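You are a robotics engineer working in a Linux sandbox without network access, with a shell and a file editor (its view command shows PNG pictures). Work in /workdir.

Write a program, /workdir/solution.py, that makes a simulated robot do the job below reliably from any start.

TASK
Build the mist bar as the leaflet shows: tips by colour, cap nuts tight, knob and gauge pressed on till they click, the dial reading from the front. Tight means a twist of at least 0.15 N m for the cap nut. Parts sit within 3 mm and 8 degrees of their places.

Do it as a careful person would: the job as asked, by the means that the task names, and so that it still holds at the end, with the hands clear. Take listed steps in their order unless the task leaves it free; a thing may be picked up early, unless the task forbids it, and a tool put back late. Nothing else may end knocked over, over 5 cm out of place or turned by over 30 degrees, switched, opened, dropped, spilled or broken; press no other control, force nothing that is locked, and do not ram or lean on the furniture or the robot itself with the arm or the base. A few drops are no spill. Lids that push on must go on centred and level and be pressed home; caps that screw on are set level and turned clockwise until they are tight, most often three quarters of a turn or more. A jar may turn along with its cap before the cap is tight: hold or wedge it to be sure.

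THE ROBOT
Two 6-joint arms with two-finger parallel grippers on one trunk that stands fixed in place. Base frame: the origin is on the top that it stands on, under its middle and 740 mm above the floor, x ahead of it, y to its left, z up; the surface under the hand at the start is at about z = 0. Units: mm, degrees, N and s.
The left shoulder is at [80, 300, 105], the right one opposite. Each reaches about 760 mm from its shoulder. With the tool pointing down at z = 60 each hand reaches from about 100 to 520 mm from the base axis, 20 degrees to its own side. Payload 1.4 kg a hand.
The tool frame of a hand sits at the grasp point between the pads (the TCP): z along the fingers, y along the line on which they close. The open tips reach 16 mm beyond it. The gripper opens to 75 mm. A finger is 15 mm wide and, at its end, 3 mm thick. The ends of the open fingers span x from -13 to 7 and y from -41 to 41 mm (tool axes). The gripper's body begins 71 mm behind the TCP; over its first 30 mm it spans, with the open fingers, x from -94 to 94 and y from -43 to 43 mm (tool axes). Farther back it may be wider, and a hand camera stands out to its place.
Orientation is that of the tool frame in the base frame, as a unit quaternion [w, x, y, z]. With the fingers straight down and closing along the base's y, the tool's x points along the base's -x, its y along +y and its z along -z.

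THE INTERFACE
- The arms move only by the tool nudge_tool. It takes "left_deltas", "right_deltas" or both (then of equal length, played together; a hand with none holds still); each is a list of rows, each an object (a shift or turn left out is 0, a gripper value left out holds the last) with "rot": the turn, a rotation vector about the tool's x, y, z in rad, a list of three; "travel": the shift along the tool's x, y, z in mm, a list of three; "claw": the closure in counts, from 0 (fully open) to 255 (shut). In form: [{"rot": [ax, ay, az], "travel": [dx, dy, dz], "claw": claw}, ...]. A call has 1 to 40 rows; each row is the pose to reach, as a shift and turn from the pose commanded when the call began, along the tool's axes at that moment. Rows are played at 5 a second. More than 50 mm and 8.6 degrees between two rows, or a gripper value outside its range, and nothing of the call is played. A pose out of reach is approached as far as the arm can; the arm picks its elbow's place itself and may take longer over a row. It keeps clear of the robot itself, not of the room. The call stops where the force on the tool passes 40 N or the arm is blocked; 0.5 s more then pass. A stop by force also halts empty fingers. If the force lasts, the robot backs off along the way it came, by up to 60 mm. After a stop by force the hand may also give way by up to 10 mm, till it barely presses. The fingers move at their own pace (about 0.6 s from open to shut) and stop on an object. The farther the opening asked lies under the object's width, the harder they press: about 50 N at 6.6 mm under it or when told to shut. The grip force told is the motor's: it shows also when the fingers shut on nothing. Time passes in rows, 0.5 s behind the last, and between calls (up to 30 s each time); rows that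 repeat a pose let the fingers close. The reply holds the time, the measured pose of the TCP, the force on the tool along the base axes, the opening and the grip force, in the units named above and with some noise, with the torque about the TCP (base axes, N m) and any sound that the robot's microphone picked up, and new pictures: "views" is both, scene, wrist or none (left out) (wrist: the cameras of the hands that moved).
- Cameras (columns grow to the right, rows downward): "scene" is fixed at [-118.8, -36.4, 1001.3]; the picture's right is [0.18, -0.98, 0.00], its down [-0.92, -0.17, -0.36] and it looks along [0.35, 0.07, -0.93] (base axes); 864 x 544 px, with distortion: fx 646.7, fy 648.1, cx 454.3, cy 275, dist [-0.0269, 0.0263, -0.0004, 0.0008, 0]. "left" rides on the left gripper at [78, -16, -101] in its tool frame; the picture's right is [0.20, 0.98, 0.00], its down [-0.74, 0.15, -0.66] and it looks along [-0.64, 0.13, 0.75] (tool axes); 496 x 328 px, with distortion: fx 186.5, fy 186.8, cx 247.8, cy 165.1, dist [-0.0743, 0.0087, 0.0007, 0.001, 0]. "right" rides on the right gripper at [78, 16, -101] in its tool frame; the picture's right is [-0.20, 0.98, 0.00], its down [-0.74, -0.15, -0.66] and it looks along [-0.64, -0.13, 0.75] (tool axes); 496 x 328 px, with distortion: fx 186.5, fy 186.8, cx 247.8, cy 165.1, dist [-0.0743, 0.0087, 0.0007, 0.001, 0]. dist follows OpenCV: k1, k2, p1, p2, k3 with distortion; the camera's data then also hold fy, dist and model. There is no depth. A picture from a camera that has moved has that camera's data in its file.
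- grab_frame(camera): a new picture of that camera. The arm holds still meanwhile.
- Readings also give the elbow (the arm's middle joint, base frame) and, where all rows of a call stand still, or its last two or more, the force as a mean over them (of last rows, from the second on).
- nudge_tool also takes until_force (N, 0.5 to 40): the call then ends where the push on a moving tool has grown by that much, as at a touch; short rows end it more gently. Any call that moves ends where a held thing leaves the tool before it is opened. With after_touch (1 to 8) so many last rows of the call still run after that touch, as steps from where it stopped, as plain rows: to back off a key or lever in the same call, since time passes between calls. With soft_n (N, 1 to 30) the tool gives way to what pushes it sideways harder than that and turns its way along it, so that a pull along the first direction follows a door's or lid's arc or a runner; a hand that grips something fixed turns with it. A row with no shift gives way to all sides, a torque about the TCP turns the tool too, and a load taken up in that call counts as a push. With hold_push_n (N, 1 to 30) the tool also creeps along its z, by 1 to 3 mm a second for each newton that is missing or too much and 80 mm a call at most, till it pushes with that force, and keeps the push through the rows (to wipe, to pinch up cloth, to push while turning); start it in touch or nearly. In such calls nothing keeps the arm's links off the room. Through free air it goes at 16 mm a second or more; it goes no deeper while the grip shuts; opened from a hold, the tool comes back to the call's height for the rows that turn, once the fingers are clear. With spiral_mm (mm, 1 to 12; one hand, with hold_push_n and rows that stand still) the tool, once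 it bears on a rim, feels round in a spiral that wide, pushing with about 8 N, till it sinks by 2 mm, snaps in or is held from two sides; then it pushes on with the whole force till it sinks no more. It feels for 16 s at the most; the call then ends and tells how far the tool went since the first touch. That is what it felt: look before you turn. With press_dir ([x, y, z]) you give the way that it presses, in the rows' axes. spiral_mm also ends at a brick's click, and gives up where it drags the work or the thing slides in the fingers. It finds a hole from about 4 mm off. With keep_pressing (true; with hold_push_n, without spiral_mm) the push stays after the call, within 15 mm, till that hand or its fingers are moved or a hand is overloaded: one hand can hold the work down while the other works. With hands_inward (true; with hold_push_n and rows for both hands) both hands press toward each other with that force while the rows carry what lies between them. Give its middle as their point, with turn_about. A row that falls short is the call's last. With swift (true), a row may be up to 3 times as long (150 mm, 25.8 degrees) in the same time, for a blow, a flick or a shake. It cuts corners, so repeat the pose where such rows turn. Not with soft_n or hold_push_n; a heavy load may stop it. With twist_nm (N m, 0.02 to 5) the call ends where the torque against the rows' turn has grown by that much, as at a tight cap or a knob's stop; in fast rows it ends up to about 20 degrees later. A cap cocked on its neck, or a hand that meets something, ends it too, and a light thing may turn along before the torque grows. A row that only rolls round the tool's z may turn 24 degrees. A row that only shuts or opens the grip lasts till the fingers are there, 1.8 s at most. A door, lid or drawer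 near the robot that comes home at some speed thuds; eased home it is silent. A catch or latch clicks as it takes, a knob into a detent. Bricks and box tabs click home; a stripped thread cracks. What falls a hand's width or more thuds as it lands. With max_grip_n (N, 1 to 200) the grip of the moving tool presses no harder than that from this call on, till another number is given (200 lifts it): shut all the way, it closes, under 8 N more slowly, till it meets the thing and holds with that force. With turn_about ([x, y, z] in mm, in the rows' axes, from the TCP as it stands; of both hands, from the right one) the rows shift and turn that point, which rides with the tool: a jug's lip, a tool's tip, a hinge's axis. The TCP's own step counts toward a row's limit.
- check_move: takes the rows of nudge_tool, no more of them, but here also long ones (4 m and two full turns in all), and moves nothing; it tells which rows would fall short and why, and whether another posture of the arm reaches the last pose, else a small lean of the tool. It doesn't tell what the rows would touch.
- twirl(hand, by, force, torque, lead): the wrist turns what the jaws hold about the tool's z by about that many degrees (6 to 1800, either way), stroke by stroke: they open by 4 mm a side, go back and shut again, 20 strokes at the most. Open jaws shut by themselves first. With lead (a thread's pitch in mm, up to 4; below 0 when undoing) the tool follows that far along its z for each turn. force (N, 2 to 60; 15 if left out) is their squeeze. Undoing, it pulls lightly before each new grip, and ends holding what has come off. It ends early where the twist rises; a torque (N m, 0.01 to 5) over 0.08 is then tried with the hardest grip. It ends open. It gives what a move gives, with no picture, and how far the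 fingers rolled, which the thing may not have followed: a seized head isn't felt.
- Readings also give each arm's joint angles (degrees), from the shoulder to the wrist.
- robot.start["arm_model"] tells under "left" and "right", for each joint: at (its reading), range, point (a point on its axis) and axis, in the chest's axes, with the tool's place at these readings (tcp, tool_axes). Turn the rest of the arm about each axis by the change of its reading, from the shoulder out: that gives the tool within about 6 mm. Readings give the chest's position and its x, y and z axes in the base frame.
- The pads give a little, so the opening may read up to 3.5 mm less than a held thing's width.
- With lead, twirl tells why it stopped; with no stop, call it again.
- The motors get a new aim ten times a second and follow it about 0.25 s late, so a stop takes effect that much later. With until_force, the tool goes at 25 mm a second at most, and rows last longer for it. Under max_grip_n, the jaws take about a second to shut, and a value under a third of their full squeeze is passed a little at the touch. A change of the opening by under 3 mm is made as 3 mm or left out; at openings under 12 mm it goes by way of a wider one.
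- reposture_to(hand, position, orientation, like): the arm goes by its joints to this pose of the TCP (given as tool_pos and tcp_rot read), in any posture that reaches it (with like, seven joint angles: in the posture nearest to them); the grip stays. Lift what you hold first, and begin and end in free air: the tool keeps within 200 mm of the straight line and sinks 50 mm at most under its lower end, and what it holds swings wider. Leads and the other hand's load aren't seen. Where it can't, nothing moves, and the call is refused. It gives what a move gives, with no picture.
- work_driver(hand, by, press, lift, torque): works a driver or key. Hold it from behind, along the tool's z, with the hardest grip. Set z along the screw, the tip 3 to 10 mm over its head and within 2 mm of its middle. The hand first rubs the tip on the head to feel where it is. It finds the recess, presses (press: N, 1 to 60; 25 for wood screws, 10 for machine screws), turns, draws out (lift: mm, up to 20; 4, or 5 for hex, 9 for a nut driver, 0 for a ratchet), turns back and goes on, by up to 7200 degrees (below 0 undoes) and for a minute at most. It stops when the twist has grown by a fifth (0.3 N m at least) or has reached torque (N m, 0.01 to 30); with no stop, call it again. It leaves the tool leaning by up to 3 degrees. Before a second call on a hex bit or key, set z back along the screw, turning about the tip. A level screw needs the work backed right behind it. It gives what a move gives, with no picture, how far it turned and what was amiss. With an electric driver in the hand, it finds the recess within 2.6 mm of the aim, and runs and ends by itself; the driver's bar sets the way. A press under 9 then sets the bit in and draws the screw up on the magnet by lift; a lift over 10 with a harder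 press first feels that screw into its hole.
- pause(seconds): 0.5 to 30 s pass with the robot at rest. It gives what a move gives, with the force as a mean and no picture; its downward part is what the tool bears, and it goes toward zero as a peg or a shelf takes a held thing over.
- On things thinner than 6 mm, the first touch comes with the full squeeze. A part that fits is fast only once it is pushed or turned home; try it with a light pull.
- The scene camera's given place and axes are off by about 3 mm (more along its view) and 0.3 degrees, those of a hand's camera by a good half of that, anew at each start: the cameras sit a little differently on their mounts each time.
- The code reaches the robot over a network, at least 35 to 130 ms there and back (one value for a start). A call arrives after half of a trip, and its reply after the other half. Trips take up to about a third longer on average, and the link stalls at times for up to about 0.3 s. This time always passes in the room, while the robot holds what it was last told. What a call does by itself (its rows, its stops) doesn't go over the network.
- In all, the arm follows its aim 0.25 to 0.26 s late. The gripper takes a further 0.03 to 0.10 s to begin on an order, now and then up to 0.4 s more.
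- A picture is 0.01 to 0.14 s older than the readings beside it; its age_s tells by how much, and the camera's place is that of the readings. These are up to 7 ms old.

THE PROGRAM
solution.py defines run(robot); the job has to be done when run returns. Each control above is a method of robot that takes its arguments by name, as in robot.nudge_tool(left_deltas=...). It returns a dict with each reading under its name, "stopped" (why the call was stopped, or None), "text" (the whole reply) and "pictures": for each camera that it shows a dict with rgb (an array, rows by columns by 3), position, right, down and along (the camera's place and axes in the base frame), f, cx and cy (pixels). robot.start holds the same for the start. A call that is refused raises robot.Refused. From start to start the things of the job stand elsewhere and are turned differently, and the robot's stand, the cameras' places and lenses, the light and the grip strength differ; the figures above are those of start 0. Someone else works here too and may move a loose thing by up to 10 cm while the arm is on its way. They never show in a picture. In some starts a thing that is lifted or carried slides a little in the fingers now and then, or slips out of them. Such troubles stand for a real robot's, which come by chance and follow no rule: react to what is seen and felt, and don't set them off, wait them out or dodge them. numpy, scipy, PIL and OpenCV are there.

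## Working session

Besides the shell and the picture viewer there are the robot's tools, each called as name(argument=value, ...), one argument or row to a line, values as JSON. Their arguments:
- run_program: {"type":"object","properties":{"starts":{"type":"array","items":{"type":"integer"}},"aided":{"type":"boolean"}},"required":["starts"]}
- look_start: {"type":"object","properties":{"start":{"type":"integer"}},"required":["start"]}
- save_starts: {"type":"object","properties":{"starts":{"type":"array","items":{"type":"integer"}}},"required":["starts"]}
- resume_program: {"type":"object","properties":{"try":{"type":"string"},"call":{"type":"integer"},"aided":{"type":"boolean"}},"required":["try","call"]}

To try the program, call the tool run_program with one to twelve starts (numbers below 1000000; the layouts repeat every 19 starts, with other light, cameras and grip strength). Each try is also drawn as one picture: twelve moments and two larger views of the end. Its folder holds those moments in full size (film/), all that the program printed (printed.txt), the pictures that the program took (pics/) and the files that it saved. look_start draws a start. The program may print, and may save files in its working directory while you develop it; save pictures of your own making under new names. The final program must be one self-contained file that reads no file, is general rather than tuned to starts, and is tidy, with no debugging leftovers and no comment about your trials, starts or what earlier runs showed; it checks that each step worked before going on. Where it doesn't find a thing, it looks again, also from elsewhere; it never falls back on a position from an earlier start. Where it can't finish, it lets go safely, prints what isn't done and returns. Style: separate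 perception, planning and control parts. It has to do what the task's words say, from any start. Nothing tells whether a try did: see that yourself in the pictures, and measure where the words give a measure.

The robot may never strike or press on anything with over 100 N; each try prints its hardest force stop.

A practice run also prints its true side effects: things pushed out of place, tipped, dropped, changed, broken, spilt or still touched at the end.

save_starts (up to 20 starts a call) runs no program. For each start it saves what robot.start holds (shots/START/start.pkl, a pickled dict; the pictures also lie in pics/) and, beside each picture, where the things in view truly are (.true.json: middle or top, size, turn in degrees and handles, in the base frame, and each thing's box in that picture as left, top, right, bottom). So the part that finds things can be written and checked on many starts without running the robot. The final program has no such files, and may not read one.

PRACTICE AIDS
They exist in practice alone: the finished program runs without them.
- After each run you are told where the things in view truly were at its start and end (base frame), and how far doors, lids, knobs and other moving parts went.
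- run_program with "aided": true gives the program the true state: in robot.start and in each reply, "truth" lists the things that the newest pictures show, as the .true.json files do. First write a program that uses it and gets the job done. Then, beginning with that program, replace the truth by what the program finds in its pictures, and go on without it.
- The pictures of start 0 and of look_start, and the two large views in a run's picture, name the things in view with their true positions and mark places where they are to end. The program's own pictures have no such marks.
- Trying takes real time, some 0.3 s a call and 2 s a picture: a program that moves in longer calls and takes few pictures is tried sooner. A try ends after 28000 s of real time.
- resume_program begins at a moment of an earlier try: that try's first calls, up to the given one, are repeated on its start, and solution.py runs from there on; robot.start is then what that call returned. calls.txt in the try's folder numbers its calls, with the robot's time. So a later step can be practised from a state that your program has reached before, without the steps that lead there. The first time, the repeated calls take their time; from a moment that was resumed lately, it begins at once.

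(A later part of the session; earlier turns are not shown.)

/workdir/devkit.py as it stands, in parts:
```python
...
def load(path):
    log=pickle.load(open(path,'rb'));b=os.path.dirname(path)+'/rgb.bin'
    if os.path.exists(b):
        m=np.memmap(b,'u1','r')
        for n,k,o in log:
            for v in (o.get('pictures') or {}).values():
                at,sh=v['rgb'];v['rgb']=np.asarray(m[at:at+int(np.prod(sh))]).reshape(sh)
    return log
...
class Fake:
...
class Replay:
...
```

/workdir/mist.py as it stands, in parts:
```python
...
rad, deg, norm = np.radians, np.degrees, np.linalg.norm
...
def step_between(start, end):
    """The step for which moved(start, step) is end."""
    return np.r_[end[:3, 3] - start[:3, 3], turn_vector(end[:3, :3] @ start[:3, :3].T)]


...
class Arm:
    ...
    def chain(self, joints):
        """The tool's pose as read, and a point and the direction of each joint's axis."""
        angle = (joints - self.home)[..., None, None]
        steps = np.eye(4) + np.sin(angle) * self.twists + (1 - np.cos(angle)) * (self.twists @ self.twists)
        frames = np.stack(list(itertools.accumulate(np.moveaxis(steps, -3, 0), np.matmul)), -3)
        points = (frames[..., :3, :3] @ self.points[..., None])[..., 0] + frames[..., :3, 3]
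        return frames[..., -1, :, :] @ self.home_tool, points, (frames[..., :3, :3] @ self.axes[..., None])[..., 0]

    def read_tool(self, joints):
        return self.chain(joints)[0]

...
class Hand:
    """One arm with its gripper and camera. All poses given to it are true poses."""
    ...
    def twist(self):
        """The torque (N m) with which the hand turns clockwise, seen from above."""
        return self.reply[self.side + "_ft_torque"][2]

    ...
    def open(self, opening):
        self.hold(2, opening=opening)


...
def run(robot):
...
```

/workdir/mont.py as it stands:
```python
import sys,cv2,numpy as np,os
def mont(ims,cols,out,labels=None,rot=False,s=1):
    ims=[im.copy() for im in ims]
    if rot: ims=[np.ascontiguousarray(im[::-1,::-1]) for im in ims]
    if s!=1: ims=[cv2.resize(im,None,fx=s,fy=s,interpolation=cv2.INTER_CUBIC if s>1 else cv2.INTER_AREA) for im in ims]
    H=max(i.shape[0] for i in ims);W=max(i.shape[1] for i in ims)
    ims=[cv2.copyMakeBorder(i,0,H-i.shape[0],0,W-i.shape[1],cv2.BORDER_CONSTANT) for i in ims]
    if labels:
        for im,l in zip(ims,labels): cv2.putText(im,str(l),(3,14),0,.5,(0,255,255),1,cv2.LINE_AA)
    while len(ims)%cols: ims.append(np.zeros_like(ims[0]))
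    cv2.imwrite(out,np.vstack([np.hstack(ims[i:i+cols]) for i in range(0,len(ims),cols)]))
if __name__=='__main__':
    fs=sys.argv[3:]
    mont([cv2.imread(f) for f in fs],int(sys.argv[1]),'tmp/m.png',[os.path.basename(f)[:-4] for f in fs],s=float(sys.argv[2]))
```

run_program(
  starts=[0,1,2,3,4,5],
  aided=true,
)

```text
start 0: the program ran to its end; ended at 2449 s after 1163 calls; force stops 0; side effects: mist knob is still touched; picture: runs/024_start0/film.png
truly, at the start (base frame, mm): green strainer middle [447.0, 53.0, 18.0], turned 67.0 degrees; black seal middle [138.0, 180.0, 14.0], turned -104.0 degrees; red spray tip middle [247.0, -274.0, 13.0], turned -104.0 degrees; green strainer middle [157.0, 232.0, 8.0], turned 3.0 degrees; black seal middle [124.0, 127.0, 14.0], turned -104.0 degrees; yellow spray tip middle [274.0, -187.0, 13.0], turned 83.0 degrees; green strainer middle [334.0, 148.0, 18.0], turned -13.0 degrees; black seal middle [110.0, 74.0, 14.0], turned -104.0 degrees; blue spray tip middle [260.0, -221.0, 13.0], turned -104.0 degrees; brass valve spool middle [188.0, -139.0, 19.0], turned 89.0 degrees; cap nut middle [277.0, 121.0, 13.0], turned -172.0 degrees; cap nut middle [277.0, 33.0, 13.0], turned -97.0 degrees; cap nut middle [252.0, -33.0, 13.0], turned 89.0 degrees; orange valve knob middle [387.0, 363.0, 9.0], turned 127.0 degrees; pressure gauge middle [309.0, -274.0, 23.0], turned -104.0 degrees; tip board middle [291.0, -229.0, 7.0], turned -104.0 degrees
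truly, at the end (base frame, mm): green strainer middle [377.0, 100.0, 44.0], turned 113.0 degrees; red spray tip middle [286.0, 9.0, 7.0], turned -71.0 degrees; black seal middle [377.0, 100.0, 55.0], turned -17.0 degrees; yellow spray tip middle [377.0, 40.0, 66.0], turned 63.0 degrees; blue spray tip middle [377.0, -20.0, 66.0], turned -49.0 degrees; brass valve spool middle [377.0, 165.0, 41.0], turned 158.0 degrees; cap nut middle [377.0, -20.0, 51.0], turned -176.0 degrees; cap nut middle [277.0, 33.0, 13.0], turned -97.0 degrees; cap nut middle [377.0, 40.0, 51.0], turned 105.0 degrees; orange valve knob middle [230.0, 358.0, 127.0], turned 116.0 degrees; pressure gauge middle [377.0, -85.0, 53.0], turned -83.0 degrees; tip board middle [291.0, -229.0, 7.0], turned -104.0 degrees; strainer board middle [149.0, 120.0, 9.0], turned -104.0 degrees; leaflet middle [576.0, 98.0, 133.0], turned -89.0 degrees
Not done: the red tip on port 2 from the left.
Not done: the cap nut on port 2 from the left.
the cap nut does not get tight
the cap nut does not get tight
the knob does not click
the knob has slipped out of the fingers
Not done: the knob on port 1 from the left.

start 1: the program ran to its end; ended at 1661 s after 954 calls; force stops 0; side effects: none; picture: runs/024_start1/film.png
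truly, at the start (base frame, mm): green strainer middle [434.0, 304.0, 18.0], turned -176.0 degrees; black seal middle [232.0, 195.0, 14.0], turned -90.0 degrees; red spray tip middle [319.0, -376.0, 13.0], turned -111.0 degrees; green strainer middle [109.0, 73.0, 18.0], turned -130.0 degrees; black seal middle [232.0, 140.0, 14.0], turned -90.0 degrees; yellow spray tip middle [138.0, -48.0, 9.0], turned 26.0 degrees; green strainer middle [429.0, 164.0, 18.0], turned 99.0 degrees; black seal middle [232.0, 85.0, 14.0], turned -90.0 degrees; blue spray tip middle [338.0, -324.0, 13.0], turned -111.0 degrees; brass valve spool middle [407.0, 92.0, 19.0], turned 137.0 degrees; cap nut middle [218.0, -3.0, 13.0], turned -151.0 degrees; cap nut middle [195.0, -59.0, 13.0], turned -86.0 degrees; orange valve knob middle [367.0, 204.0, 9.0], turned 110.0 degrees; pressure gauge middle [380.0, -383.0, 23.0], turned -111.0 degrees; tip board middle [368.0, -335.0, 7.0], turned -111.0 degrees; strainer board middle [258.0, 140.0, 9.0], turned -90.0 degrees
truly, at the end (base frame, mm): red spray tip middle [377.0, 0.0, 66.0], turned -119.0 degrees; yellow spray tip middle [377.0, -60.0, 66.0], turned -21.0 degrees; blue spray tip middle [376.0, -120.0, 66.0], turned 172.0 degrees; brass valve spool middle [422.0, 59.0, 7.0], turned -24.0 degrees; cap nut middle [377.0, 0.0, 51.0], turned -154.0 degrees; cap nut middle [377.0, -120.0, 51.0], turned -117.0 degrees; cap nut middle [377.0, -60.0, 51.0], turned -105.0 degrees; orange valve knob middle [377.0, 65.0, 57.0], turned -154.0 degrees; pressure gauge middle [377.0, -185.0, 53.0], turned -86.0 degrees; tip board middle [368.0, -335.0, 7.0], turned -111.0 degrees; strainer board middle [258.0, 140.0, 9.0], turned -90.0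 degrees
the cap nut does not get tight
the cap nut does not get tight
the cap nut does not get tight
the knob does not click

start 2: the program crashed; ended at 2218 s after 1300 calls; force stops 0; side effects: mist knob is still touched; mist tip red is still touched; mist tip yellow is still touched; picture: runs/024_start2/film.png
truly, at the start (base frame, mm): green strainer middle [224.0, 445.0, 18.0], turned 172.0 degrees; black seal middle [171.0, 293.0, 14.0], turned -86.0 degrees; red spray tip middle [201.0, -269.0, 13.0], turned -65.0 degrees; green strainer middle [281.0, 72.0, 18.0], turned 92.0 degrees; black seal middle [175.0, 238.0, 14.0], turned -86.0 degrees; green strainer middle [399.0, 184.0, 18.0], turned -116.0 degrees; black seal middle [179.0, 183.0, 14.0], turned -86.0 degrees; brass valve spool middle [262.0, 33.0, 19.0], turned -176.0 degrees; cap nut middle [222.0, 103.0, 13.0], turned 81.0 degrees; cap nut middle [193.0, 44.0, 13.0], turned -98.0 degrees; cap nut middle [183.0, -43.0, 13.0], turned -111.0 degrees; orange valve knob middle [402.0, 328.0, 9.0], turned 136.0 degrees; pressure gauge middle [249.0, -231.0, 23.0], turned -65.0 degrees; leaflet middle [511.0, -76.0, 133.0], turned -99.0 degrees; tip board middle [207.0, -206.0, 7.0], turned -65.0 degrees; strainer board middle [201.0, 240.0, 9.0], turned -86.0 degrees
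truly, at the end (base frame, mm): red spray tip middle [328.0, 100.0, 66.0], turned 28.0 degrees; yellow spray tip middle [327.0, 40.0, 66.0], turned -130.0 degrees; blue spray tip middle [326.0, -20.0, 66.0], turned 170.0 degrees; brass valve spool middle [327.0, 165.0, 41.0], turned -135.0 degrees; cap nut middle [327.0, 40.0, 51.0], turned 103.0 degrees; cap nut middle [327.0, 100.0, 51.0], turned -48.0 degrees; cap nut middle [327.0, -20.0, 51.0], turned -122.0 degrees; orange valve knob middle [318.0, 161.0, 76.0], turned 161.0 degrees; pressure gauge middle [249.0, -231.0, 23.0], turned -65.0 degrees; strainer board middle [201.0, 240.0, 9.0], turned -86.0 degrees; tip board middle [207.0, -206.0, 7.0], turned -65.0 degrees; leaflet middle [539.0, -80.0, 133.0], turned -104.0 degrees
the cap nut does not get tight
the cap nut does not get tight
the cap nut does not get tight
the knob does not click
the knob does not click
the knob does not click
the knob does not go in
Traceback (most recent call last):
  File "solution.py", line 6, in run
    try: mist.run(r)
         ~~~~~~~~^^^
  File "/workdir/mist.py", line 2093, in run
    if port in blocked or not do_step(worker, kind, port):
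                              ~~~~~~~^^^^^^^^^^^^^^^^^^^^
  File "/workdir/mist.py", line 2072, in do_step
    handler.install(port)
    ~~~~~~~~~~~~~~~^^^^^^
  File "/workdir/mist.py", line 2011, in install
    self.engage(port)
    ~~~~~~~~~~~^^^^^^
  File "/workdir/mist.py", line 1943, in engage
    depth = self.touch_down(port, search.next_place())
  File "/workdir/mist.py", line 1919, in touch_down
    hand.inch(foot, across, WRIST, look=True)
    ~~~~~~~~~^^^^^^^^^^^^^^^^^^^^^^^^^^^^^^^^
  File "/workdir/mist.py", line 1673, in inch
    self.play([aim - way * (1 - row / rows) for row in range(1, rows + 1)], **options)
    ~~~~~~~~~^^^^^^^^^^^^^^^^^^^^^^^^^^^^^^^^^^^^^^^^^^^^^^^^^^^^^^^^^^^^^^^^^^^^^^^^^
  File "/workdir/mist.py", line 1607, in play
    self.take_in(self.robot.nudge_tool(**{self.side + "_deltas": rows}, views=views, **options))
                 ~~~~~~~~~~~~~~~~~~~~~^^^^^^^^^^^^^^^^^^^^^^^^^^^^^^^^^^^^^^^^^^^^^^^^^^^^^^^^^
  File "/workdir/devkit.py", line 19, in f
    if len(s.log)>Dev.cap: raise SystemError('too many calls')
                           ^^^^^^^^^^^^^^^^^^^^^^^^^^^^^^^^^^^
SystemError: too many calls

start 3: the program ran to its end; ended at 1382 s after 775 calls; force stops 0; side effects: none; picture: runs/024_start3/film.png
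truly, at the start (base frame, mm): green strainer middle [140.0, 105.0, 18.0], turned 82.0 degrees; black seal middle [240.0, 125.0, 14.0], turned -101.0 degrees; red spray tip middle [282.0, -473.0, 13.0], turned -96.0 degrees; green strainer middle [129.0, -39.0, 18.0], turned 82.0 degrees; black seal middle [230.0, 71.0, 14.0], turned -101.0 degrees; yellow spray tip middle [294.0, -364.0, 13.0], turned -96.0 degrees; green strainer middle [133.0, 147.0, 18.0], turned 0.0 degrees; black seal middle [219.0, 17.0, 14.0], turned -101.0 degrees; blue spray tip middle [288.0, -418.0, 13.0], turned -96.0 degrees; cap nut middle [261.0, -152.0, 13.0], turned -139.0 degrees; cap nut middle [312.0, -243.0, 13.0], turned -90.0 degrees; orange valve knob middle [397.0, 112.0, 9.0], turned 27.0 degrees; pressure gauge middle [343.0, -465.0, 23.0], turned -96.0 degrees; leaflet middle [534.0, -223.0, 133.0], turned -96.0 degrees; tip board middle [320.0, -422.0, 7.0], turned -96.0 degrees; strainer board middle [255.0, 66.0, 9.0], turned -101.0 degrees
truly, at the end (base frame, mm): red spray tip middle [377.0, -99.0, 66.0], turned 5.0 degrees; yellow spray tip middle [377.0, -160.0, 66.0], turned -152.0 degrees; blue spray tip middle [376.0, -220.0, 66.0], turned -56.0 degrees; cap nut middle [377.0, -100.0, 51.0], turned -8.0 degrees; cap nut middle [377.0, -160.0, 51.0], turned -123.0 degrees; cap nut middle [377.0, -220.0, 51.0], turned -66.0 degrees; orange valve knob middle [377.0, -35.0, 57.0], turned 12.0 degrees; pressure gauge middle [377.0, -285.0, 53.0], turned -87.0 degrees; tip board middle [320.0, -422.0, 7.0], turned -96.0 degrees; strainer board middle [255.0, 66.0, 9.0], turned -101.0 degrees; leaflet middle [534.0, -223.0, 133.0], turned -96.0 degrees
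the cap nut does not get tight
the cap nut does not get tight
the cap nut does not get tight

start 4: the program ran to its end; ended at 2709 s after 1255 calls; force stops 0; side effects: none; picture: runs/024_start4/film.png
truly, at the start (base frame, mm): green strainer middle [166.0, -16.0, 18.0], turned 154.0 degrees; red spray tip middle [285.0, -338.0, 13.0], turned -60.0 degrees; yellow spray tip middle [232.0, -261.0, 13.0], turned -101.0 degrees; green strainer middle [101.0, 19.0, 18.0], turned 72.0 degrees; black seal middle [232.0, 85.0, 14.0], turned -90.0 degrees; blue spray tip middle [257.0, -290.0, 13.0], turned -60.0 degrees; brass valve spool middle [176.0, -226.0, 7.0], turned -91.0 degrees; cap nut middle [257.0, -1.0, 13.0], turned -85.0 degrees; cap nut middle [271.0, -58.0, 13.0], turned -109.0 degrees; cap nut middle [213.0, -58.0, 13.0], turned -73.0 degrees; orange valve knob middle [282.0, 307.0, 9.0], turned 5.0 degrees; pressure gauge middle [329.0, -294.0, 23.0], turned -60.0 degrees; tip board middle [284.0, -274.0, 7.0], turned -60.0 degrees; strainer board middle [258.0, 140.0, 9.0], turned -90.0 degrees; leaflet middle [600.0, -57.0, 133.0], turned -91.0 degrees
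truly, at the end (base frame, mm): green strainer middle [377.0, -60.0, 44.0], turned 23.0 degrees; black seal middle [377.0, -60.0, 55.0], turned -110.0 degrees; yellow spray tip middle [334.0, -60.0, 7.0], turned -155.0 degrees; blue spray tip middle [377.0, -120.0, 66.0], turned -34.0 degrees; cap nut middle [313.0, 6.0, 13.0], turned -91.0 degrees; cap nut middle [377.0, -120.0, 51.0], turned -79.0 degrees; cap nut middle [377.0, 0.0, 51.0], turned -75.0 degrees; orange valve knob middle [290.0, 378.0, 9.0], turned -150.0 degrees; pressure gauge middle [377.0, -185.0, 53.0], turned -86.0 degrees; tip board middle [284.0, -274.0, 7.0], turned -60.0 degrees; strainer board middle [258.0, 140.0, 9.0], turned -90.0 degrees
Not done: the yellow tip on port 3 from the left.
the cap nut does not get tight
Not done: the cap nut on port 3 from the left.
the cap nut is not where it was
the cap nut does not get tight
the knob does not click
the knob does not click
the knob does not click
the knob does not click
the knob does not click
the knob does not click
Not done: the knob on port 1 from the left.

start 5: the program ran to its end; ended at 2541 s after 1231 calls; force stops 1, the hardest at 40 N; side effects: none; picture: runs/024_start5/film.png
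truly, at the start (base frame, mm): green strainer middle [104.0, 122.0, 18.0], turned -28.0 degrees; black seal middle [264.0, 201.0, 14.0], turned -97.0 degrees; red spray tip middle [191.0, -348.0, 13.0], turned -86.0 degrees; green strainer middle [384.0, 146.0, 18.0], turned -149.0 degrees; black seal middle [256.0, 147.0, 14.0], turned -97.0 degrees; yellow spray tip middle [202.0, -261.0, 13.0], turned -166.0 degrees; green strainer middle [462.0, 92.0, 18.0], turned -54.0 degrees; black seal middle [249.0, 92.0, 14.0], turned -97.0 degrees; blue spray tip middle [187.0, -293.0, 13.0], turned -86.0 degrees; brass valve spool middle [119.0, -121.0, 19.0], turned 176.0 degrees; cap nut middle [247.0, 1.0, 13.0], turned -138.0 degrees; cap nut middle [276.0, -61.0, 13.0], turned -79.0 degrees; cap nut middle [211.0, -89.0, 13.0], turned -100.0 degrees; orange valve knob middle [494.0, 164.0, 9.0], turned 89.0 degrees; pressure gauge middle [250.0, -329.0, 23.0], turned -86.0 degrees; tip board middle [219.0, -291.0, 7.0], turned -86.0 degrees
truly, at the end (base frame, mm): green strainer middle [377.0, -120.0, 44.0], turned 107.0 degrees; black seal middle [377.0, 0.0, 55.0], turned -113.0 degrees; yellow spray tip middle [376.0, -60.0, 66.0], turned -128.0 degrees; blue spray tip middle [187.0, -293.0, 13.0], turned -86.0 degrees; cap nut middle [247.0, 1.0, 13.0], turned -138.0 degrees; cap nut middle [377.0, -60.0, 51.0], turned -96.0 degrees; cap nut middle [211.0, -89.0, 13.0], turned -100.0 degrees; orange valve knob middle [377.0, 65.0, 57.0], turned 60.0 degrees; pressure gauge middle [377.0, -185.0, 53.0], turned -88.0 degrees; tip board middle [219.0, -291.0, 7.0], turned -86.0 degrees; strainer board middle [282.0, 143.0, 9.0], turned -97.0 degrees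; leaflet middle [599.0, -139.0, 133.0], turned -90.0 degrees
the left hand was stopped: stopped in row 7 (left hand): the force on the tool passed its limit at 40 N (the readings are from after the stop); the commanded pose is now the measured one
the fingers did not close on the seal
the seal is not where it was
the fingers did not close on the seal
the fingers did not close on the seal
Not done: the seal on port 4 from the left.
Not done: the red tip on port 2 from the left.
Not done: the blue tip on port 4 from the left.
Not done: the cap nut on port 2 from the left.
the cap nut does not get tight
Not done: the cap nut on port 4 from the left.
the spool does not go in
the gauge does not click
```

```bash
cd /workdir; grep -n -A32 '^cap nut 1' runs/024_start3/log.txt | cut -c1-190 | head -36
```

```text
110:cap nut 1 right 60/0 75/0 cost 0.2 [240.29 -65.4   12.35] -> [376.48 -99.89  37.5 ] call 270
111-  take tries 3 miss [ 0.26 -0.43  0.4 ]
112-  closed 30.7 mid [ 0.94 -0.31 15.76] T(1.2 0.0 0.6) t0 z0-25
113-  depth (-1.1 0.2 6.5)
114-  stroke 0 [377.48 -99.25  69.4 ] -14/0 [1.7, 0.7, 1.7] [0.09, -0.06, 0.03] T(-0.3 -1.6 1.7) t0 z43-68 yaw -36 
115-  depth (-0.9 -0.1 7.4)
116-  stroke 1 [376.88 -99.07  67.47] -14/0 [3.1, 0.7, 3.1] [-0.19, 0.13, 0.02] T(-0.3 -1.6 1.7) t0 z42-67 yaw -123 
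117-  stroke 2 [376.58 -99.18  66.95] -14/0 [3.1, -0.3, 1.6] [0.34, 0.11, 0.01] T(-0.3 -1.6 1.7) t0 z42-67 yaw 149 
118-  stroke 3 [376.1  -99.38  66.34] -14/-1 [1.8, -0.4, 2.2] [0.4, -0.21, 0.02] T(-0.3 -1.6 0.7) t0 z42-67 yaw 60 
119-  stroke 4 [376.98 -99.27  66.16] -14/0 [2.0, 0.4, 1.4] [0.01, 0.07, 0.08] T(-0.3 -1.6 0.7) t0 z41-66 yaw -29 
120-  stroke 5 [376.78 -99.67  66.75] -15/0 [-0.3, -1.4, -0.1] [0.05, -0.07, 0.03] T(-0.3 -1.6 -0.3) t0 z41-66 yaw -118 
121-  stroke 6 [376.58 -99.47  67.27] -14/0 [6.2, 2.8, 4.5] [-0.12, 0.26, 0.08] T(-0.3 -1.6 -0.3) t0 z41-66 yaw 152 
122-  stroke 7 [376.88 -99.57  67.18] -14/0 [1.4, 1.1, 2.2] [0.02, -0.16, 0.04] T(-0.3 -1.6 -0.3) t0 z40-65 yaw 62 
123-  stroke 8 [376.19 -99.07  67.05] -14/0 [7.1, 1.5, 4.4] [0.14, 0.21, 0.1] T(-0.3 -1.6 -1.3) t0 z40-65 yaw -27 
124-  stroke 9 [376.4  -98.86  66.06] -14/0 [1.1, 0.4, 1.2] [0.34, -0.16, 0.02] T(-0.3 -1.6 -1.3) t0 z39-64 yaw -117 
125-  stroke 10 [376.4  -99.06  67.06] -14/0 [3.9, 1.3, 4.3] [0.26, -0.13, 0.05] T(-0.3 -1.6 -1.3) t0 z39-64 yaw 154 
126-  stroke 11 [376.38 -99.37  66.96] -14/0 [8.0, 3.6, 3.7] [-0.27, 0.3, 0.07] T(-0.3 -1.6 -2.3) t0 z39-64 yaw 64 
127-  STOP stopped in row 12 (right hand): the torque grew by the amount asked; the commanded pose is now the measured one 2.720523346324829 [] 346
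128-  TIGHT 12 the right hand was stopped: stopped in row 12 (right hand): the torque grew by the amount asked; the commanded pose is now the measured one -0.01 T(-0.8 -1.4 -2.3) t0 z38-63
129-  stroke 12 [375.94 -99.32  66.82] 7/0 [0.3, 1.1, 0.1] [-0.42, 0.14, 0.1] T(-0.8 -1.4 -2.3) t0 z38-63 yaw -5 
130-  STOP stopped in row 3 (right hand): the torque grew by the amount asked; the commanded pose is now the measured one 2.7899799462049377 [] 352
131-  TIGHT 13 the right hand was stopped: stopped in row 3 (right hand): the torque grew by the amount asked; the commanded pose is now the measured one -0.08 T(-1.6 0.1 -2.3) t0 z38-63
132-  stroke 13 [376.78 -99.18  67.38] 69/0 [-1.1, -0.5, 0.0] [0.04, -0.32, -0.03] T(-1.6 0.1 -2.3) t0 z38-63 yaw -7 
133-  STOP stopped in row 4 (right hand): the torque grew by the amount asked; the commanded pose is now the measured one 2.625600505399388 [] 359
134-  TIGHT 14 the right hand was stopped: stopped in row 4 (right hand): the torque grew by the amount asked; the commanded pose is now the measured one -0.1 T(-1.6 0.0 -2.3) t0 z38-63
135-  stroke 14 [377.57 -99.02  66.73] 67/0 [-2.3, 0.4, -0.3] [-0.1, -0.07, -0.03] T(-1.6 0.0 -2.3) t0 z38-63 yaw -9 
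136-  STOP stopped in row 4 (right hand): the torque grew by the amount asked; the commanded pose is now the measured one 2.9346060215278915 [] 366
137-  TIGHT 15 the right hand was stopped: stopped in row 4 (right hand): the torque grew by the amount asked; the commanded pose is now the measured one -0.06 T(-1.6 -0.0 -2.3) t0 z38-63
138-  stroke 15 [377.14 -98.13  67.25] 66/0 [0.4, 0.4, 0.5] [-0.03, -0.16, 0.03] T(-1.6 -0.0 -2.3) t0 z38-63 yaw -9 
139-  STOP stopped in row 3 (right hand): the torque grew by the amount asked; the commanded pose is now the measured one 3.1748260131954926 [] 373
140-  TIGHT 16 the right hand was stopped: stopped in row 3 (right hand): the torque grew by the amount asked; the commanded pose is now the measured one -0.07 T(-1.6 0.2 -2.3) t0 z38-63
141-  stroke 16 [376.54 -99.48  67.71] 73/-1 [-0.8, -0.1, 0.7] [0.0, 0.24, -0.06] T(-1.6 0.2 -2.3) t0 z38-63 yaw -8 
142-  STOP stopped in row 3 (right hand): the torque grew by the amount asked; the commanded pose is now the measured one 2.3647616664564524 [] 380
```

```bash
cd /workdir && for s in 0 1 3 4; do echo "== $s"; sed -n '/^spool/,$p' runs/024_start$s/log.txt | grep -v seen_on | cut -c1-150 | head -34; done
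```

```text
== 0
spool 0 left -75/10 -15/10 cost 2.0 [ 187.36 -138.09   19.  ] -> [376.28 166.14  22.  ] call 717
  take tries 5 miss [-5.37 -0.63  0.41]
  closed 12.9 mid [-2.89  0.64 10.32] T(3.0 2.7 1.0) t1 z1-40
   hover 7 (-3.5 -7.1 -1.9) lean 6 T(-6.6 -2.0 5.2) t2 z54-93
   rim z 4.5 then (-1.5 -9.3 -0.1) T(-2.2 -1.5 0.0) t3 z48-87
   hover 7 (-3.0 -1.3 -1.0) lean 7 T(-2.3 -2.0 0.2) t9 z48-89
  peck (0.7 0.8 7.7) [1.9, -1.2, 0.9]
  sunk 2 (0.8 1.0 8.0) tips 48.0 T(-2.2 -2.4 3.5) t12 z40-81
  home? -2.9 T(1.5 -0.1 20.0) t12 z40-81 yaw 150
knob 0 left 15/0 -15/0 cost 0.3 [384.63 364.99   8.75] -> [376.28 166.14  48.  ] call 759
  floor 5.0 err -1.4 [-7.3, -2.3, 2.1]
  take tries 5 miss [-3.63 -2.06 -1.43]
  closed 32.7 mid [ 5.21  0.13 11.17] T(-0.0 2.2 1.6) t1 z0-18
   hover 1 (-1.3 -4.5 -3.6) lean 23 T(2.8 -1.5 -0.6) t2 z61-80
   rim z -1.9 then (-3.6 -6.1 -0.3) T(0.9 -0.9 0.6) t2 z60-79
   hover 7 (-3.8 -2.9 -1.8) lean 18 T(0.8 -1.5 0.9) t7 z60-82
  peck (-4.6 -4.3 0.5) [-2.5, 1.8, 2.0]
   rim z 0.5 then (-4.4 -4.3 -0.2) T(0.7 -0.7 0.4) t8 z57-80
   hover 7 (-3.3 -2.7 -0.1) lean 15 T(0.5 -1.1 -0.6) t15 z55-82
  peck (-3.2 -3.9 -0.9) [2.7, -1.4, 3.6]
   rim z -0.9 then (-3.6 -3.9 -0.3) T(1.0 -1.3 -0.8) t15 z54-82
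   hover 7 (-11.3 -0.4 1.8) lean 16 T(1.6 -0.8 0.4) t18 z52-82
  STOP 3.9720792460642245 [] 808
  peck (-12.3 -2.2 2.1) [1.6, 0.3, 2.4]
   hover 7 (-2.8 0.6 1.1) lean 18 T(-1.1 -1.2 -0.3) t21 z51-84
  peck (-2.8 0.5 4.5) [0.5, 0.5, 0.0]
TROUBLE the knob does not click 826
  put down 1.83 [0. 0. 1.] T(1.8 -1.0 0.3) t0 z0-18
  home? T? yaw 111
knob 0 left 15/0 -15/0 cost 1.3 [347.02 352.73   8.75] -> [376.28 166.14  48.  ] call 863
  floor 5.0 err -0.6 [-2.7, -1.1, 5.9]
  take tries 5 miss [ 1.48 -0.09  1.23]
  closed 33.0 mid [ 0.46 -0.24  9.83] T(1.0 -1.2 0.9) t0 z0-18
   hover 6 (0.9 -2.9 -1.3) lean 35 T(-0.4 -0.7 0.5) t3 z59-79
== 1
spool 0 left 0/0 30/0 cost 2.4 [404.6   93.99  19.  ] -> [375.69  64.93  22.  ] call 686
  take tries 5 miss [-0.96 -1.77 -0.35]
  closed 12.9 mid [ 2.11  0.5  10.28] T(2.5 2.4 0.0) t1 z0-38
   hover 7 (-1.7 -5.2 -1.5) lean 3 T(1.3 0.1 -0.4) t3 z48-87
   rim z -0.6 then (-3.5 -5.6 0.0) T(-0.4 -0.1 0.1) t3 z48-87
   hover 7 (-2.9 -1.7 -0.7) lean 6 T(0.6 0.0 -0.6) t5 z48-87
  peck (-3.2 -1.8 -0.1) [-0.2, -1.2, 3.7]
   rim z -0.1 then (-3.2 -1.8 0.0) T(0.3 -0.1 0.1) t5 z48-87
   hover 7 (-3.1 -1.4 -1.1) lean 7 T(0.8 -0.3 -0.9) t6 z48-87
  peck (-3.0 -1.1 -0.3) [-0.3, -0.5, 4.6]
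   rim z -0.3 then (-3.1 -1.1 0.0) T(0.2 -0.8 1.2) t7 z47-88
   hover 7 (-3.4 -0.8 -0.6) lean 9 T(-0.6 -0.5 0.6) t8 z47-88
  peck (-3.6 -1.0 0.1) [-3.2, 0.8, 2.7]
   rim z 0.1 then (-3.6 -1.0 0.0) T(-0.3 0.3 1.2) t9 z47-88
   hover 7 (-2.9 -0.6 -1.4) lean 13 T(-0.0 0.1 0.1) t12 z47-88
  peck (-3.4 -0.8 -0.5) [0.2, -0.6, 3.5]
   rim z -0.5 then (-3.4 -0.9 -0.0) T(0.3 -0.6 1.5) t12 z47-88
   hover 7 (-3.1 0.3 -0.9) lean 13 T(-0.0 -0.5 0.7) t13 z47-88
  peck (-3.2 0.1 -0.2) [-7.6, 3.1, 2.0]
   rim z -0.2 then (-3.3 0.1 -0.0) T(-0.4 -0.7 1.6) t13 z47-88
   hover 7 (-2.1 -1.6 -0.9) lean 16 T(0.4 -0.4 0.7) t14 z47-89
  peck (-2.2 -1.6 -0.8) [7.2, -2.1, 4.1]
   rim z -0.8 then (-2.3 -1.6 -0.1) T(-0.1 -0.4 1.7) t15 z47-89
   hover 7 (-3.7 -1.7 -0.7) lean 18 T(-0.4 -0.5 1.2) t16 z47-89
  peck (-3.9 -1.9 0.6) [6.0, -1.8, 5.8]
   rim z 0.6 then (-3.7 -1.9 0.0) T(-0.5 -0.7 1.9) t16 z47-89
   hover 7 (-6.7 4.0 -0.4) lean 19 T(-0.9 -0.5 1.6) t18 z47-89
  peck (-6.6 3.9 0.1) [0.3, 0.7, 3.6]
   rim z 0.1 then (-7.2 3.9 0.2) T(-0.4 -1.2 2.2) t19 z47-89
   hover 7 (-9.0 8.0 0.2) lean 22 T(-0.5 -0.9 1.6) t22 z46-88
  STOP 5.921768086975806 [] 793
  peck (-10.0 7.8 0.1) [0.0, 0.3, 0.9]
   rim z 0.1 then (-10.4 7.8 0.2) T(-1.3 -0.4 1.5) t23 z46-88
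   hover 7 (-6.3 10.2 -0.2) lean 24 T(-1.2 -0.0 1.4) t25 z46-89
== 3
spool 0 right 15/0 120/0 cost 1.8 [ 173.39 -210.1    19.  ] -> [376.39 -34.89  22.  ] call 670
  take tries 3 miss [-0.54 -0.4  -0.58]
  closed 12.9 mid [ 0.69 -0.72 12.38] T(0.1 0.0 -0.0) t0 z0-38
   hover 5 (0.6 -3.6 -1.4) lean 2 T(-1.4 1.3 1.6) t1 z51-89
   rim z 1.9 then (0.7 -4.8 0.0) T(-0.4 1.1 0.1) t2 z48-86
   hover 5 (-0.4 -0.1 -1.4) lean 3 T(-0.3 1.2 -0.4) t0 z49-87
  peck (0.7 -0.3 3.7) [2.3, 2.9, 1.9]
  sunk 1 (-0.2 -0.1 13.0) tips 49.7 T(0.7 2.0 0.0) t1 z35-73
  home? -3.3 T(0.0 0.8 0.0) t0 z22-60 yaw -75
knob 0 left -30/10 -45/10 cost 1.4 [395.85 112.15   8.75] -> [376.39 -34.89  48.  ] call 699
  floor 5.0 err -0.5 [-2.9, 1.2, 3.6]
  take tries 2 miss [ 0.37 -1.   -0.44]
  closed 33.0 mid [ 1.03  0.34 13.78] T(-1.5 2.1 1.7) t0 z1-19
   hover 7 (0.8 -4.5 -0.9) lean 2 T(-1.0 -1.2 1.4) t1 z62-81
   rim z 1.6 then (1.9 -4.7 0.1) T(0.6 -0.7 0.3) t1 z59-78
   hover 7 (-0.2 -1.0 -3.0) lean 5 T(0.8 -1.2 1.3) t5 z62-84
  peck (0.3 -0.9 4.3) [0.0, -0.3, -0.2]
  snapped 27
  home? -0.6 T(-0.2 -0.8 0.2) t0 z48-66 yaw 12
gauge 4 right -13/0 0/0 cost 0.0 [ 342.56 -464.9    22.75] -> [ 376.74 -284.89   34.  ] call 742
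  take tries 2 miss [-1.13  0.    0.27]
  closed 39.3 mid [ 1.17 -0.06 17.87] T(0.2 -0.5 0.3) t0 z4-42
   hover 1 (-0.8 -3.0 -1.8) lean 1 T(-1.0 -1.1 0.5) t0 z50-88
   rim z 0.7 then (0.0 -2.9 0.3) T(-0.6 -1.1 0.6) t1 z48-86
   hover 3 (-1.1 0.1 -2.4) lean 1 T(-0.3 -1.3 -0.2) t1 z50-89
  peck (-1.2 0.0 0.3) [-2.1, -0.6, 3.1]
   rim z 0.3 then (-1.1 0.0 0.3) T(-0.7 -1.4 0.5) t1 z47-87
   hover 2 (-0.4 -0.4 -3.1) lean 2 T(-1.0 -1.0 -0.8) t1 z50-89
  peck (3.0 -0.9 7.0) [-5.5, 1.5, -2.3]
  snapped 23
  home? -3.5 T(-1.0 -0.5 0.2) t0 z34-72 yaw -87
== 4
spool 0 right 9/-12 45/-12 cost 8.5 [ 175.67 -228.9     6.9 ] -> [237.44 -18.56   6.9 ] call 715
  floor 1.9 err 1.9 [0.6, -1.1, 6.8]
  take tries 2 miss [-0.36 -0.19 -0.4 ]
  closed 13.0 mid [-1.8  -0.59 10.84] T(1.7 0.0 -1.8) t90 z-2-16
  put down 0.97 [-0.81 -0.59  0.  ] T(1.6 -1.4 0.1) t90 z-2-16
spool 0 right 36/46 -15/-44 cost 4.8 [224.35 -29.58   6.9 ] -> [176. -32.   0.] call 732
  floor 1.9 err 0.6 [-2.8, -4.9, 8.0]
  take tries 4 miss [-0.2  -0.44 -0.44]
  closed 12.8 mid [-0.38  0.5  13.96] T(5.5 3.4 -0.5) t90 z-2-16
  put down 1.6 [0. 0. 1.] T(1.5 -0.5 -0.0) t0 z0-38
spool 0 left -75/0 -90/0 cost 1.3 [174.51 -32.45  19.  ] -> [376.27  64.29  22.  ] call 751
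  take tries 5 miss [-1.82 -0.16  1.42]
  closed 12.8 mid [-0.36  0.21 11.97] T(1.1 1.6 -0.0) t0 z0-38
   hover 4 (-0.4 -5.6 -2.0) lean 1 T(-1.6 -1.1 2.0) t1 z52-90
   rim z 2.6 then (1.6 -5.6 0.1) T(-0.5 -0.1 0.1) t2 z48-86
   hover 7 (0.3 -1.3 -1.8) lean 4 T(-0.0 -0.6 -0.7) t2 z49-87
  peck (0.7 -2.4 0.0) [-1.6, 0.6, 3.3]
   rim z 0.0 then (5.7 -3.6 3.0) T(-0.0 -0.9 3.3) t2 z48-86
   hover 6 (0.2 -5.2 -1.6) lean 31 T(0.7 0.9 15.1) t1 z62-101
   rim z 7.5 then (5.6 -7.0 -0.2) T(4.0 1.9 7.5) t2 z53-92
   hover 7 (-0.1 -2.7 -2.3) lean 34 T(4.0 2.3 7.9) t5 z54-94
  peck (1.4 -4.2 5.3) [3.0, -3.1, 2.1]
  sunk 2 (1.2 -5.6 6.5) tips 60.1 T(4.5 1.5 10.4) t4 z47-86
  home? -5.2 T? yaw 155
knob 0 left 0/0 -90/0 cost 0.6 [281.31 306.84   8.75] -> [376.27  64.29  48.  ] call 806
  floor 5.0 err 0.7 [-2.7, -0.7, 5.7]
  take tries 5 miss [-3.31 -0.4   1.21]
  closed 33.0 mid [ 3.33  0.29 10.78] T(1.7 -0.3 0.5) t0 z1-19
   hover 5 (1.0 -4.7 -1.7) lean 1 T(0.5 -0.3 0.6) t2 z61-80
   rim z 7.4 then (0.4 -6.0 1.2) T(3.8 -0.6 -3.1) t2 z53-73
   hover 7 (0.1 -1.7 -1.5) lean 35 T(3.7 0.4 -4.7) t2 z54-74
  peck (1.4 -3.9 6.3) [-1.9, 2.9, 2.1]
TROUBLE the knob does not click 845
  put down 1.77 [0. 0. 1.] T(0.2 -0.5 0.2) t0 z0-18
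```

```bash
cd /workdir && cp mist.py tmp/mist024.py && cat > x2.py <<'E'
import sys
from devkit import *
import devkit,io,contextlib
k=sys.argv[1]
r=Replay(f'runs/024_start{k}/log.pkl')
for f in 'trace local truth shot snap yt calls yaw_of heard keep'.split(): setattr(mist,f,lambda *a,**k:None)
out=[]
old=Hand.play
def play(s,path,*a,**k):
    try: old(s,path,*a,**k)
    finally: out.append((r.i,s.side,s.aim.copy(),s.joints.copy(),s.reply[s.side+'_force'],s.reply[s.side+'_ft_torque'],r.log[r.i][0]))
Hand.play=play
try: mist.run(r)
except Exception as e: print('end',r.i,repr(e)[:80])
pickle.dump(out,open(f'tmp/aims{k}.pkl','wb'))
E
export OMP_NUM_THREADS=1; time (python x2.py 0 | tail -1 & python x2.py 1 | tail -1; wait)
```

```text
the knob does not click
Not done: the knob on port 1 from the left.
real	4m24.718s
user	5m44.164s
sys	0m1.369s
```

```bash
cd /workdir && ls tmp/aims*.pkl && cat > x3.py <<'E'
import sys
from devkit import *
for k in '01':
    log=load(f'runs/024_start{k}/log.pkl');H={h:Hand(Fake(log[0][2]),h) for h in('left','right')}
    out=pickle.load(open(f'tmp/aims{k}.pkl','rb'))
    for side in H:
        arm=H[side].arm;rows=[]
        for i,s,aim,q,F,M,n in out:
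            if s!=side: continue
            T,P,A=arm.chain(q)
            tau=np.cross(A,T[:3,3]-P)@-np.array(F)/1000+A@-np.array(M)
            rows.append((i,n!='nudge_tool',*deg(tau/arm.STIFFNESS-(aim-q))))
        rows=np.array(rows);print(k,side,'repostures at',rows[rows[:,1]>0,0].astype(int))
        for a in range(0,len(rows),60): print('  ',int(rows[a,0]),np.median(rows[a:a+60,2:],0))
E
OMP_NUM_THREADS=1 python x3.py
```

```text
tmp/aims0.pkl
tmp/aims1.pkl
0 left repostures at [518 525 532 539 546 553 560 567 807]
   1 [-0.03 -0.05  0.07 -0.1   0.04 -0.02]
   74 [-0.07 -0.08  0.19  0.18  0.08 -0.08]
   159 [-0.11 -0.04  0.17  0.23  0.11 -0.06]
   264 [-0.14 -0.05  0.16  0.03  0.   -0.15]
   442 [-0.06 -0.32  0.29 -0.54 -0.05  0.06]
   502 [-0.06 -0.11  0.12  0.15  0.1  -0.01]
   578 [-0.38  0.42 -0.91 -1.9   0.3  -0.17]
   778 [-0.14 -0.02  0.24 -0.93  0.44 -0.03]
   839 [-0.01 -0.14  1.    1.15 -0.1  -0.01]
   914 [ 0.08  0.02  1.    1.24 -0.13  0.07]
   974 [ 0.04 -0.23  0.96 -0.03 -0.04  0.15]
   1060 [ 0.05 -0.56  1.15 -1.24 -0.09  0.04]
0 right repostures at [647 658 665 672 679 686 693 700 707]
   8 [-0.02  0.01  0.15 -0.26 -0.21  0.04]
   230 [-0.07  0.06 -0.03 -0.06 -0.07 -0.2 ]
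   345 [-0.05 -0.04 -0.05  0.11 -0.04 -0.03]
   433 [ 0.1   0.07  0.27 -0.15  0.17 -0.3 ]
   632 [-0.02 -0.03 -0.01 -0.31  0.15 -0.05]
   708 [-0.01  0.06 -0.02 -0.21  0.03  0.  ]
   1087 [ 0.02  0.12 -0.07  0.36  0.17 -0.02]
1 left repostures at [350 356 363 370 377 384 391 398 792]
   1 [-0.01 -0.   -0.05  0.36  0.05  0.04]
   101 [-0.05 -0.08 -0.19 -0.61  0.15  0.04]
   307 [ 0.05  0.01  0.04  0.11  0.15 -0.02]
   374 [-0.1   0.17 -0.18 -0.91  0.4  -0.1 ]
   720 [-0.2   0.13 -0.27 -1.9   0.83  0.01]
   780 [ 0.05 -0.15  0.53 -0.12  0.45 -0.18]
   841 [ 0.07 -0.16  0.5   0.79  0.   -0.03]
   914 [ 0.15  0.07  0.09 -0.28 -0.46  0.19]
1 right repostures at [448 489 496 503 510 517 524 531 538 627 634 641 648 655 662 669 676]
   8 [-0.05  0.14  0.1   0.37  0.03 -0.05]
   152 [-0.08  0.01 -0.03 -0.13  0.19 -0.08]
   212 [ 0.04  0.12 -0.13  0.04 -0.1  -0.02]
   272 [-0.18  0.44 -0.04  0.51  0.08 -0.1 ]
   466 [ 0.03  0.   -0.02 -0.36  0.23 -0.03]
   542 [ 0.    0.23 -0.09  0.17 -0.04  0.01]
   602 [-0.04  0.13 -0.03  0.54 -0.08  0.12]
   677 [0.04 0.05 0.11 0.16 0.01 0.06]
```

```bash
cd /workdir && cat > x3.py <<'E'
import sys
from devkit import *
k='0'
log=load(f'runs/024_start{k}/log.pkl');H={h:Hand(Fake(log[0][2]),h) for h in('left','right')}
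out=pickle.load(open(f'tmp/aims{k}.pkl','rb'))
arm=H['left'].arm
for i,s,aim,q,F,M,n in out:
    if s!='left' or not(512<i<530 or 560<i<582 or 804<i<812): continue
    T,P,A=arm.chain(q)
    tau=np.cross(A,T[:3,3]-P)@-np.array(F)/1000+A@-np.array(M)
    st=step_between(arm.read_tool(aim),arm.read_tool(q+tau/arm.STIFFNESS))
    print(i,n[:4],deg(tau/arm.STIFFNESS-(aim-q)).round(1),st[:3].round(1),deg(st[3:]).round(1),T[:3,3].round(1))
for i in (517,518,806,807): print(i,[l for l in log[i][2]['text'].split('\n') if not l.startswith(('right_','chest','right j'))])
E
OMP_NUM_THREADS=1 python x3.py | cut -c1-700
```

```text
513 nudg [-0.  -0.3  0.5  0.9  0.8 -0.1] [-3.1  5.9 -0.3] [1.4 0.4 0. ] [381.3  43.7  70.2]
514 nudg [-0.1 -0.3  1.2  1.6 -0.   0.5] [-9.1  9.  -3.2] [1.7 2.  0.6] [380.5  44.5  68.9]
515 nudg [-0.3  0.   0.9  2.2  0.6 -0.7] [-8.  12.2 -3.2] [ 2.6  2.1 -0.3] [377.1  39.6  69.6]
516 nudg [-0.1 -0.3  0.3 -2.6 -0.7  0.3] [ 6.6 -7.7  0.3] [-2.2 -1.5  0.2] [376.8  42.   69.5]
518 repo [-0.1  0.4  0.3  1.3  0.9  0.1] [-3.4  7.3 -3.6] [2.  0.9 0.3] [378.3  43.7  69.6]
519 nudg [ 0.2 -0.1 -0.1 -1.1  1.6 -0.3] [ 6.  -1.   1.7] [ 0.4 -2.  -0.2] [378.2  43.6  69.5]
520 nudg [-0.  -0.2 -0.4 -0.4 -0.2 -0.1] [ 2.5 -2.6  2.7] [-0.8 -0.6 -0.1] [378.2  43.5  69.5]
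522 nudg [ 0.  -0.7 -1.8 -9.2 -0.3  0.7] [ 35.8 -31.5  16.4] [-7.8 -8.8  0.6] [378.   38.4  70.5]
523 nudg [ 0.1 -0.2 -0.6 -1.9 -0.4  0.5] [ 7.1 -9.   4.2] [-2.2 -1.9  0.3] [377.5  41.8  70.5]
525 repo [ 0.2 -0.6 -0.8 -4.6 -1.1  0.4] [ 15.  -18.9   8. ] [-4.7 -3.9 -0. ] [377.5  42.3  70.5]
526 nudg [-0.1 -0.  -0.   0.1  0.2 -0. ] [0.5 1.5 0.4] [ 0.2 -0.1  0.1] [377.3  42.   70.5]
527 nudg [-0.  -0.3 -0.2 -0.8  0.3  0.1] [ 4.5 -2.2  2.9] [-0.6 -1.3  0.2] [377.3  42.1  70.5]
529 nudg [ 0.4 -0.2 -0.7 -3.9 -0.8  0.7] [ 12.4 -17.2   5.2] [-3.9 -3.3  0.2] [376.6  38.7  69.8]
561 nudg [-0.1 -0.   0.  -0.3 -0.5 -0.4] [ 0.4 -1.4  0.2] [-0.5  0.1 -0.4] [377.1  41.7  70.8]
562 nudg [-0.3  0.4  0.2  0.8  0.8  0.1] [-0.7  6.2 -2.9] [1.4 0.5 0.4] [377.1  41.7  70.7]
564 nudg [ -0.2  -0.9  -1.6 -10.7   0.8   1. ] [ 43.4 -31.3  18.5] [ -8.1 -10.7   1.4] [377.3  39.5  70.8]
565 nudg [ 0.2 -0.1 -0.1  0.3 -0.7 -0.5] [-2.5 -1.8  1.2] [-0.4  0.5 -0.7] [376.3  41.6  71.1]
567 repo [-0.2  0.1  0.2 -0.1  0.7 -0.5] [ 1.9  3.5 -1.6] [ 0.8 -0.2 -0.2] [376.3  41.7  71.2]
568 nudg [ 0.2  0.2  0.2  1.  -0.7  0.2] [-6.5  0.8 -2.4] [ 0.4  1.6 -0.1] [376.3  41.7  71.2]
569 nudg [-0.1  0.1  0.2  0.4  0.5 -0.1] [-0.5  3.3 -1.4] [0.8 0.2 0.1] [376.2  41.7  71.2]
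571 nudg [-0.4  0.1  0.5  4.9  1.1 -1.1] [-13.9  20.4  -1. ] [ 4.5  3.7 -0.5] [376.8  38.6  72.1]
572 nudg [-0.1  0.3 -0.1  0.9  0.4 -0.1] [-1.6  3.8 -1.3] [1.  0.6 0. ] [377.2  41.8  71.9]
573 nudg [-0.2 -0.5 -0.9 -3.5  0.6  0.2] [16.9 -9.9  7.8] [-2.7 -4.2  0.5] [377.4  42.2  71.9]
574 nudg [-0.2  0.  -0.2 -1.3  0.8  0.1] [ 7.1 -1.5  0.8] [-0.4 -1.7  0.4] [377.4  42.2  71.9]
575 nudg [ 0.1 -0.2 -0.4 -1.6 -0.2  0.3] [ 5.9 -6.6  3. ] [-1.6 -1.6  0.1] [377.4  42.2  71.9]
576 nudg [ 0.2 -0.1  0.1 -2.2 -0.4  0.1] [ 5.3 -7.6  0.1] [-1.8 -1.4 -0.1] [376.8  42.2  94.6]
577 nudg [ 0.2 -0.6  0.1 -4.1 -0.6  0.2] [ 11.1 -13.3   3.4] [-3.4 -3.1 -0.1] [376.8  42.9 105.8]
578 nudg [ 0.1  0.7 -0.4  3.2  1.   0.2] [-11.5  -1.1   2.6] [-0.2  3.7  0.1] [229.5 360.5 141.5]
805 nudg [-0.8 -0.4 -2.3 -9.8  0.6 -0. ] [49.4 -5.6 -3.1] [ -2.6 -12.3   0.7] [393.9 172.5  76.5]
807 repo [ 0.2 -0.4  0.1 -2.4 -0.5  0.5] [ 8.  -5.  -1.3] [-1.  -2.4  0.4] [392.6 171.2  77. ]
808 nudg [ 0.3 -0.2  1.5 -0.5 -0.2  0. ] [-4.7 -1.6 -3.9] [ 0.   0.9 -0.3] [392.8 171.6  76.8]
809 nudg [ 0.1 -0.2  0.8  1.6 -0.9  0.3] [-9.6 -0.7  2.1] [-0.2  2.4  0.4] [391.8 171.8  78.5]
810 nudg [-0.   0.   1.9  3.7  1.6 -0.3] [-19.8  10.2   0.8] [ 2.8  5.1 -0.6] [390.3 170.3  77.4]
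811 nudg [ 0.3 -0.9  0.6 -4.4 -1.8  0.6] [ 12.8 -11.   -1.5] [-2.8 -4.1  0.5] [389.8 170.1  77.3]
517 ['time_s: 1209.1', 'left_tool_pos: [378.1, 43.6, 69.5]', 'left_tcp_rot: [0.083, 0.395, 0.915, -0.004]', 'left_force: [-0.9, 0.5, -0.7]', 'left_ft_torque: [0.21, -0.08, 0.0]', 'left_width: 30.9', 'left_grip_force: 50.3', 'left_joint angles: [40.5, 32.4, 0.0, 74.6, 63.8, 92.3, -6.3]', 'left_elbow: [182.8, 195.0, 327.7]', "left joints allow a turn about the tool's z of: [110.0, -130.0]", 'stopped in row 9 (left hand): the torque grew by the amount asked; the commanded pose is now the measured one']
518 ['time_s: 1209.9', 'left_tool_pos: [378.3, 43.7, 69.6]', 'left_tcp_rot: [0.083, 0.394, 0.915, -0.004]', 'left_force: [0.7, -0.8, 1.3]', 'left_ft_torque: [-0.09, 0.12, -0.02]', 'left_width: 30.9', 'left_grip_force: 50.0', 'left_joint angles: [40.5, 32.4, 0.0, 74.6, 63.8, 92.4, -6.3]', 'left_elbow: [182.8, 195.0, 327.7]']
806 ['time_s: 1692.7', 'left_tool_pos: [394.0, 172.2, 76.7]', 'left_tcp_rot: [-0.13, 0.07, 0.985, -0.085]', 'left_force: [-2.0, 0.1, 1.8]', 'left_ft_torque: [0.04, 0.01, -0.01]', 'left_width: 32.7', 'left_grip_force: 49.8', 'left_joint angles: [14.7, 42.7, 0.0, 61.6, 88.7, 77.8, 5.2]', 'left_elbow: [253.1, 250.1, 299.0]', 'left hand out of reach, approached as far as the arm can: row 1 (row 1: joint 4 at its end (1 is at the shoulder); short by 5.0 mm and 1.0 degrees)', "left joints allow a turn about the tool's z of: [120.0, -110.0]"]
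807 ['time_s: 1693.5', 'left_tool_pos: [392.6, 171.2, 77.0]', 'left_tcp_rot: [-0.13, 0.07, 0.985, -0.085]', 'left_force: [-1.7, 0.8, -0.3]', 'left_ft_torque: [-0.02, 0.02, -0.04]', 'left_width: 32.7', 'left_grip_force: 50.1', 'left_joint angles: [14.9, 42.5, 0.0, 62.0, 88.6, 77.8, 5.3]', 'left_elbow: [252.0, 249.1, 299.9]']
```

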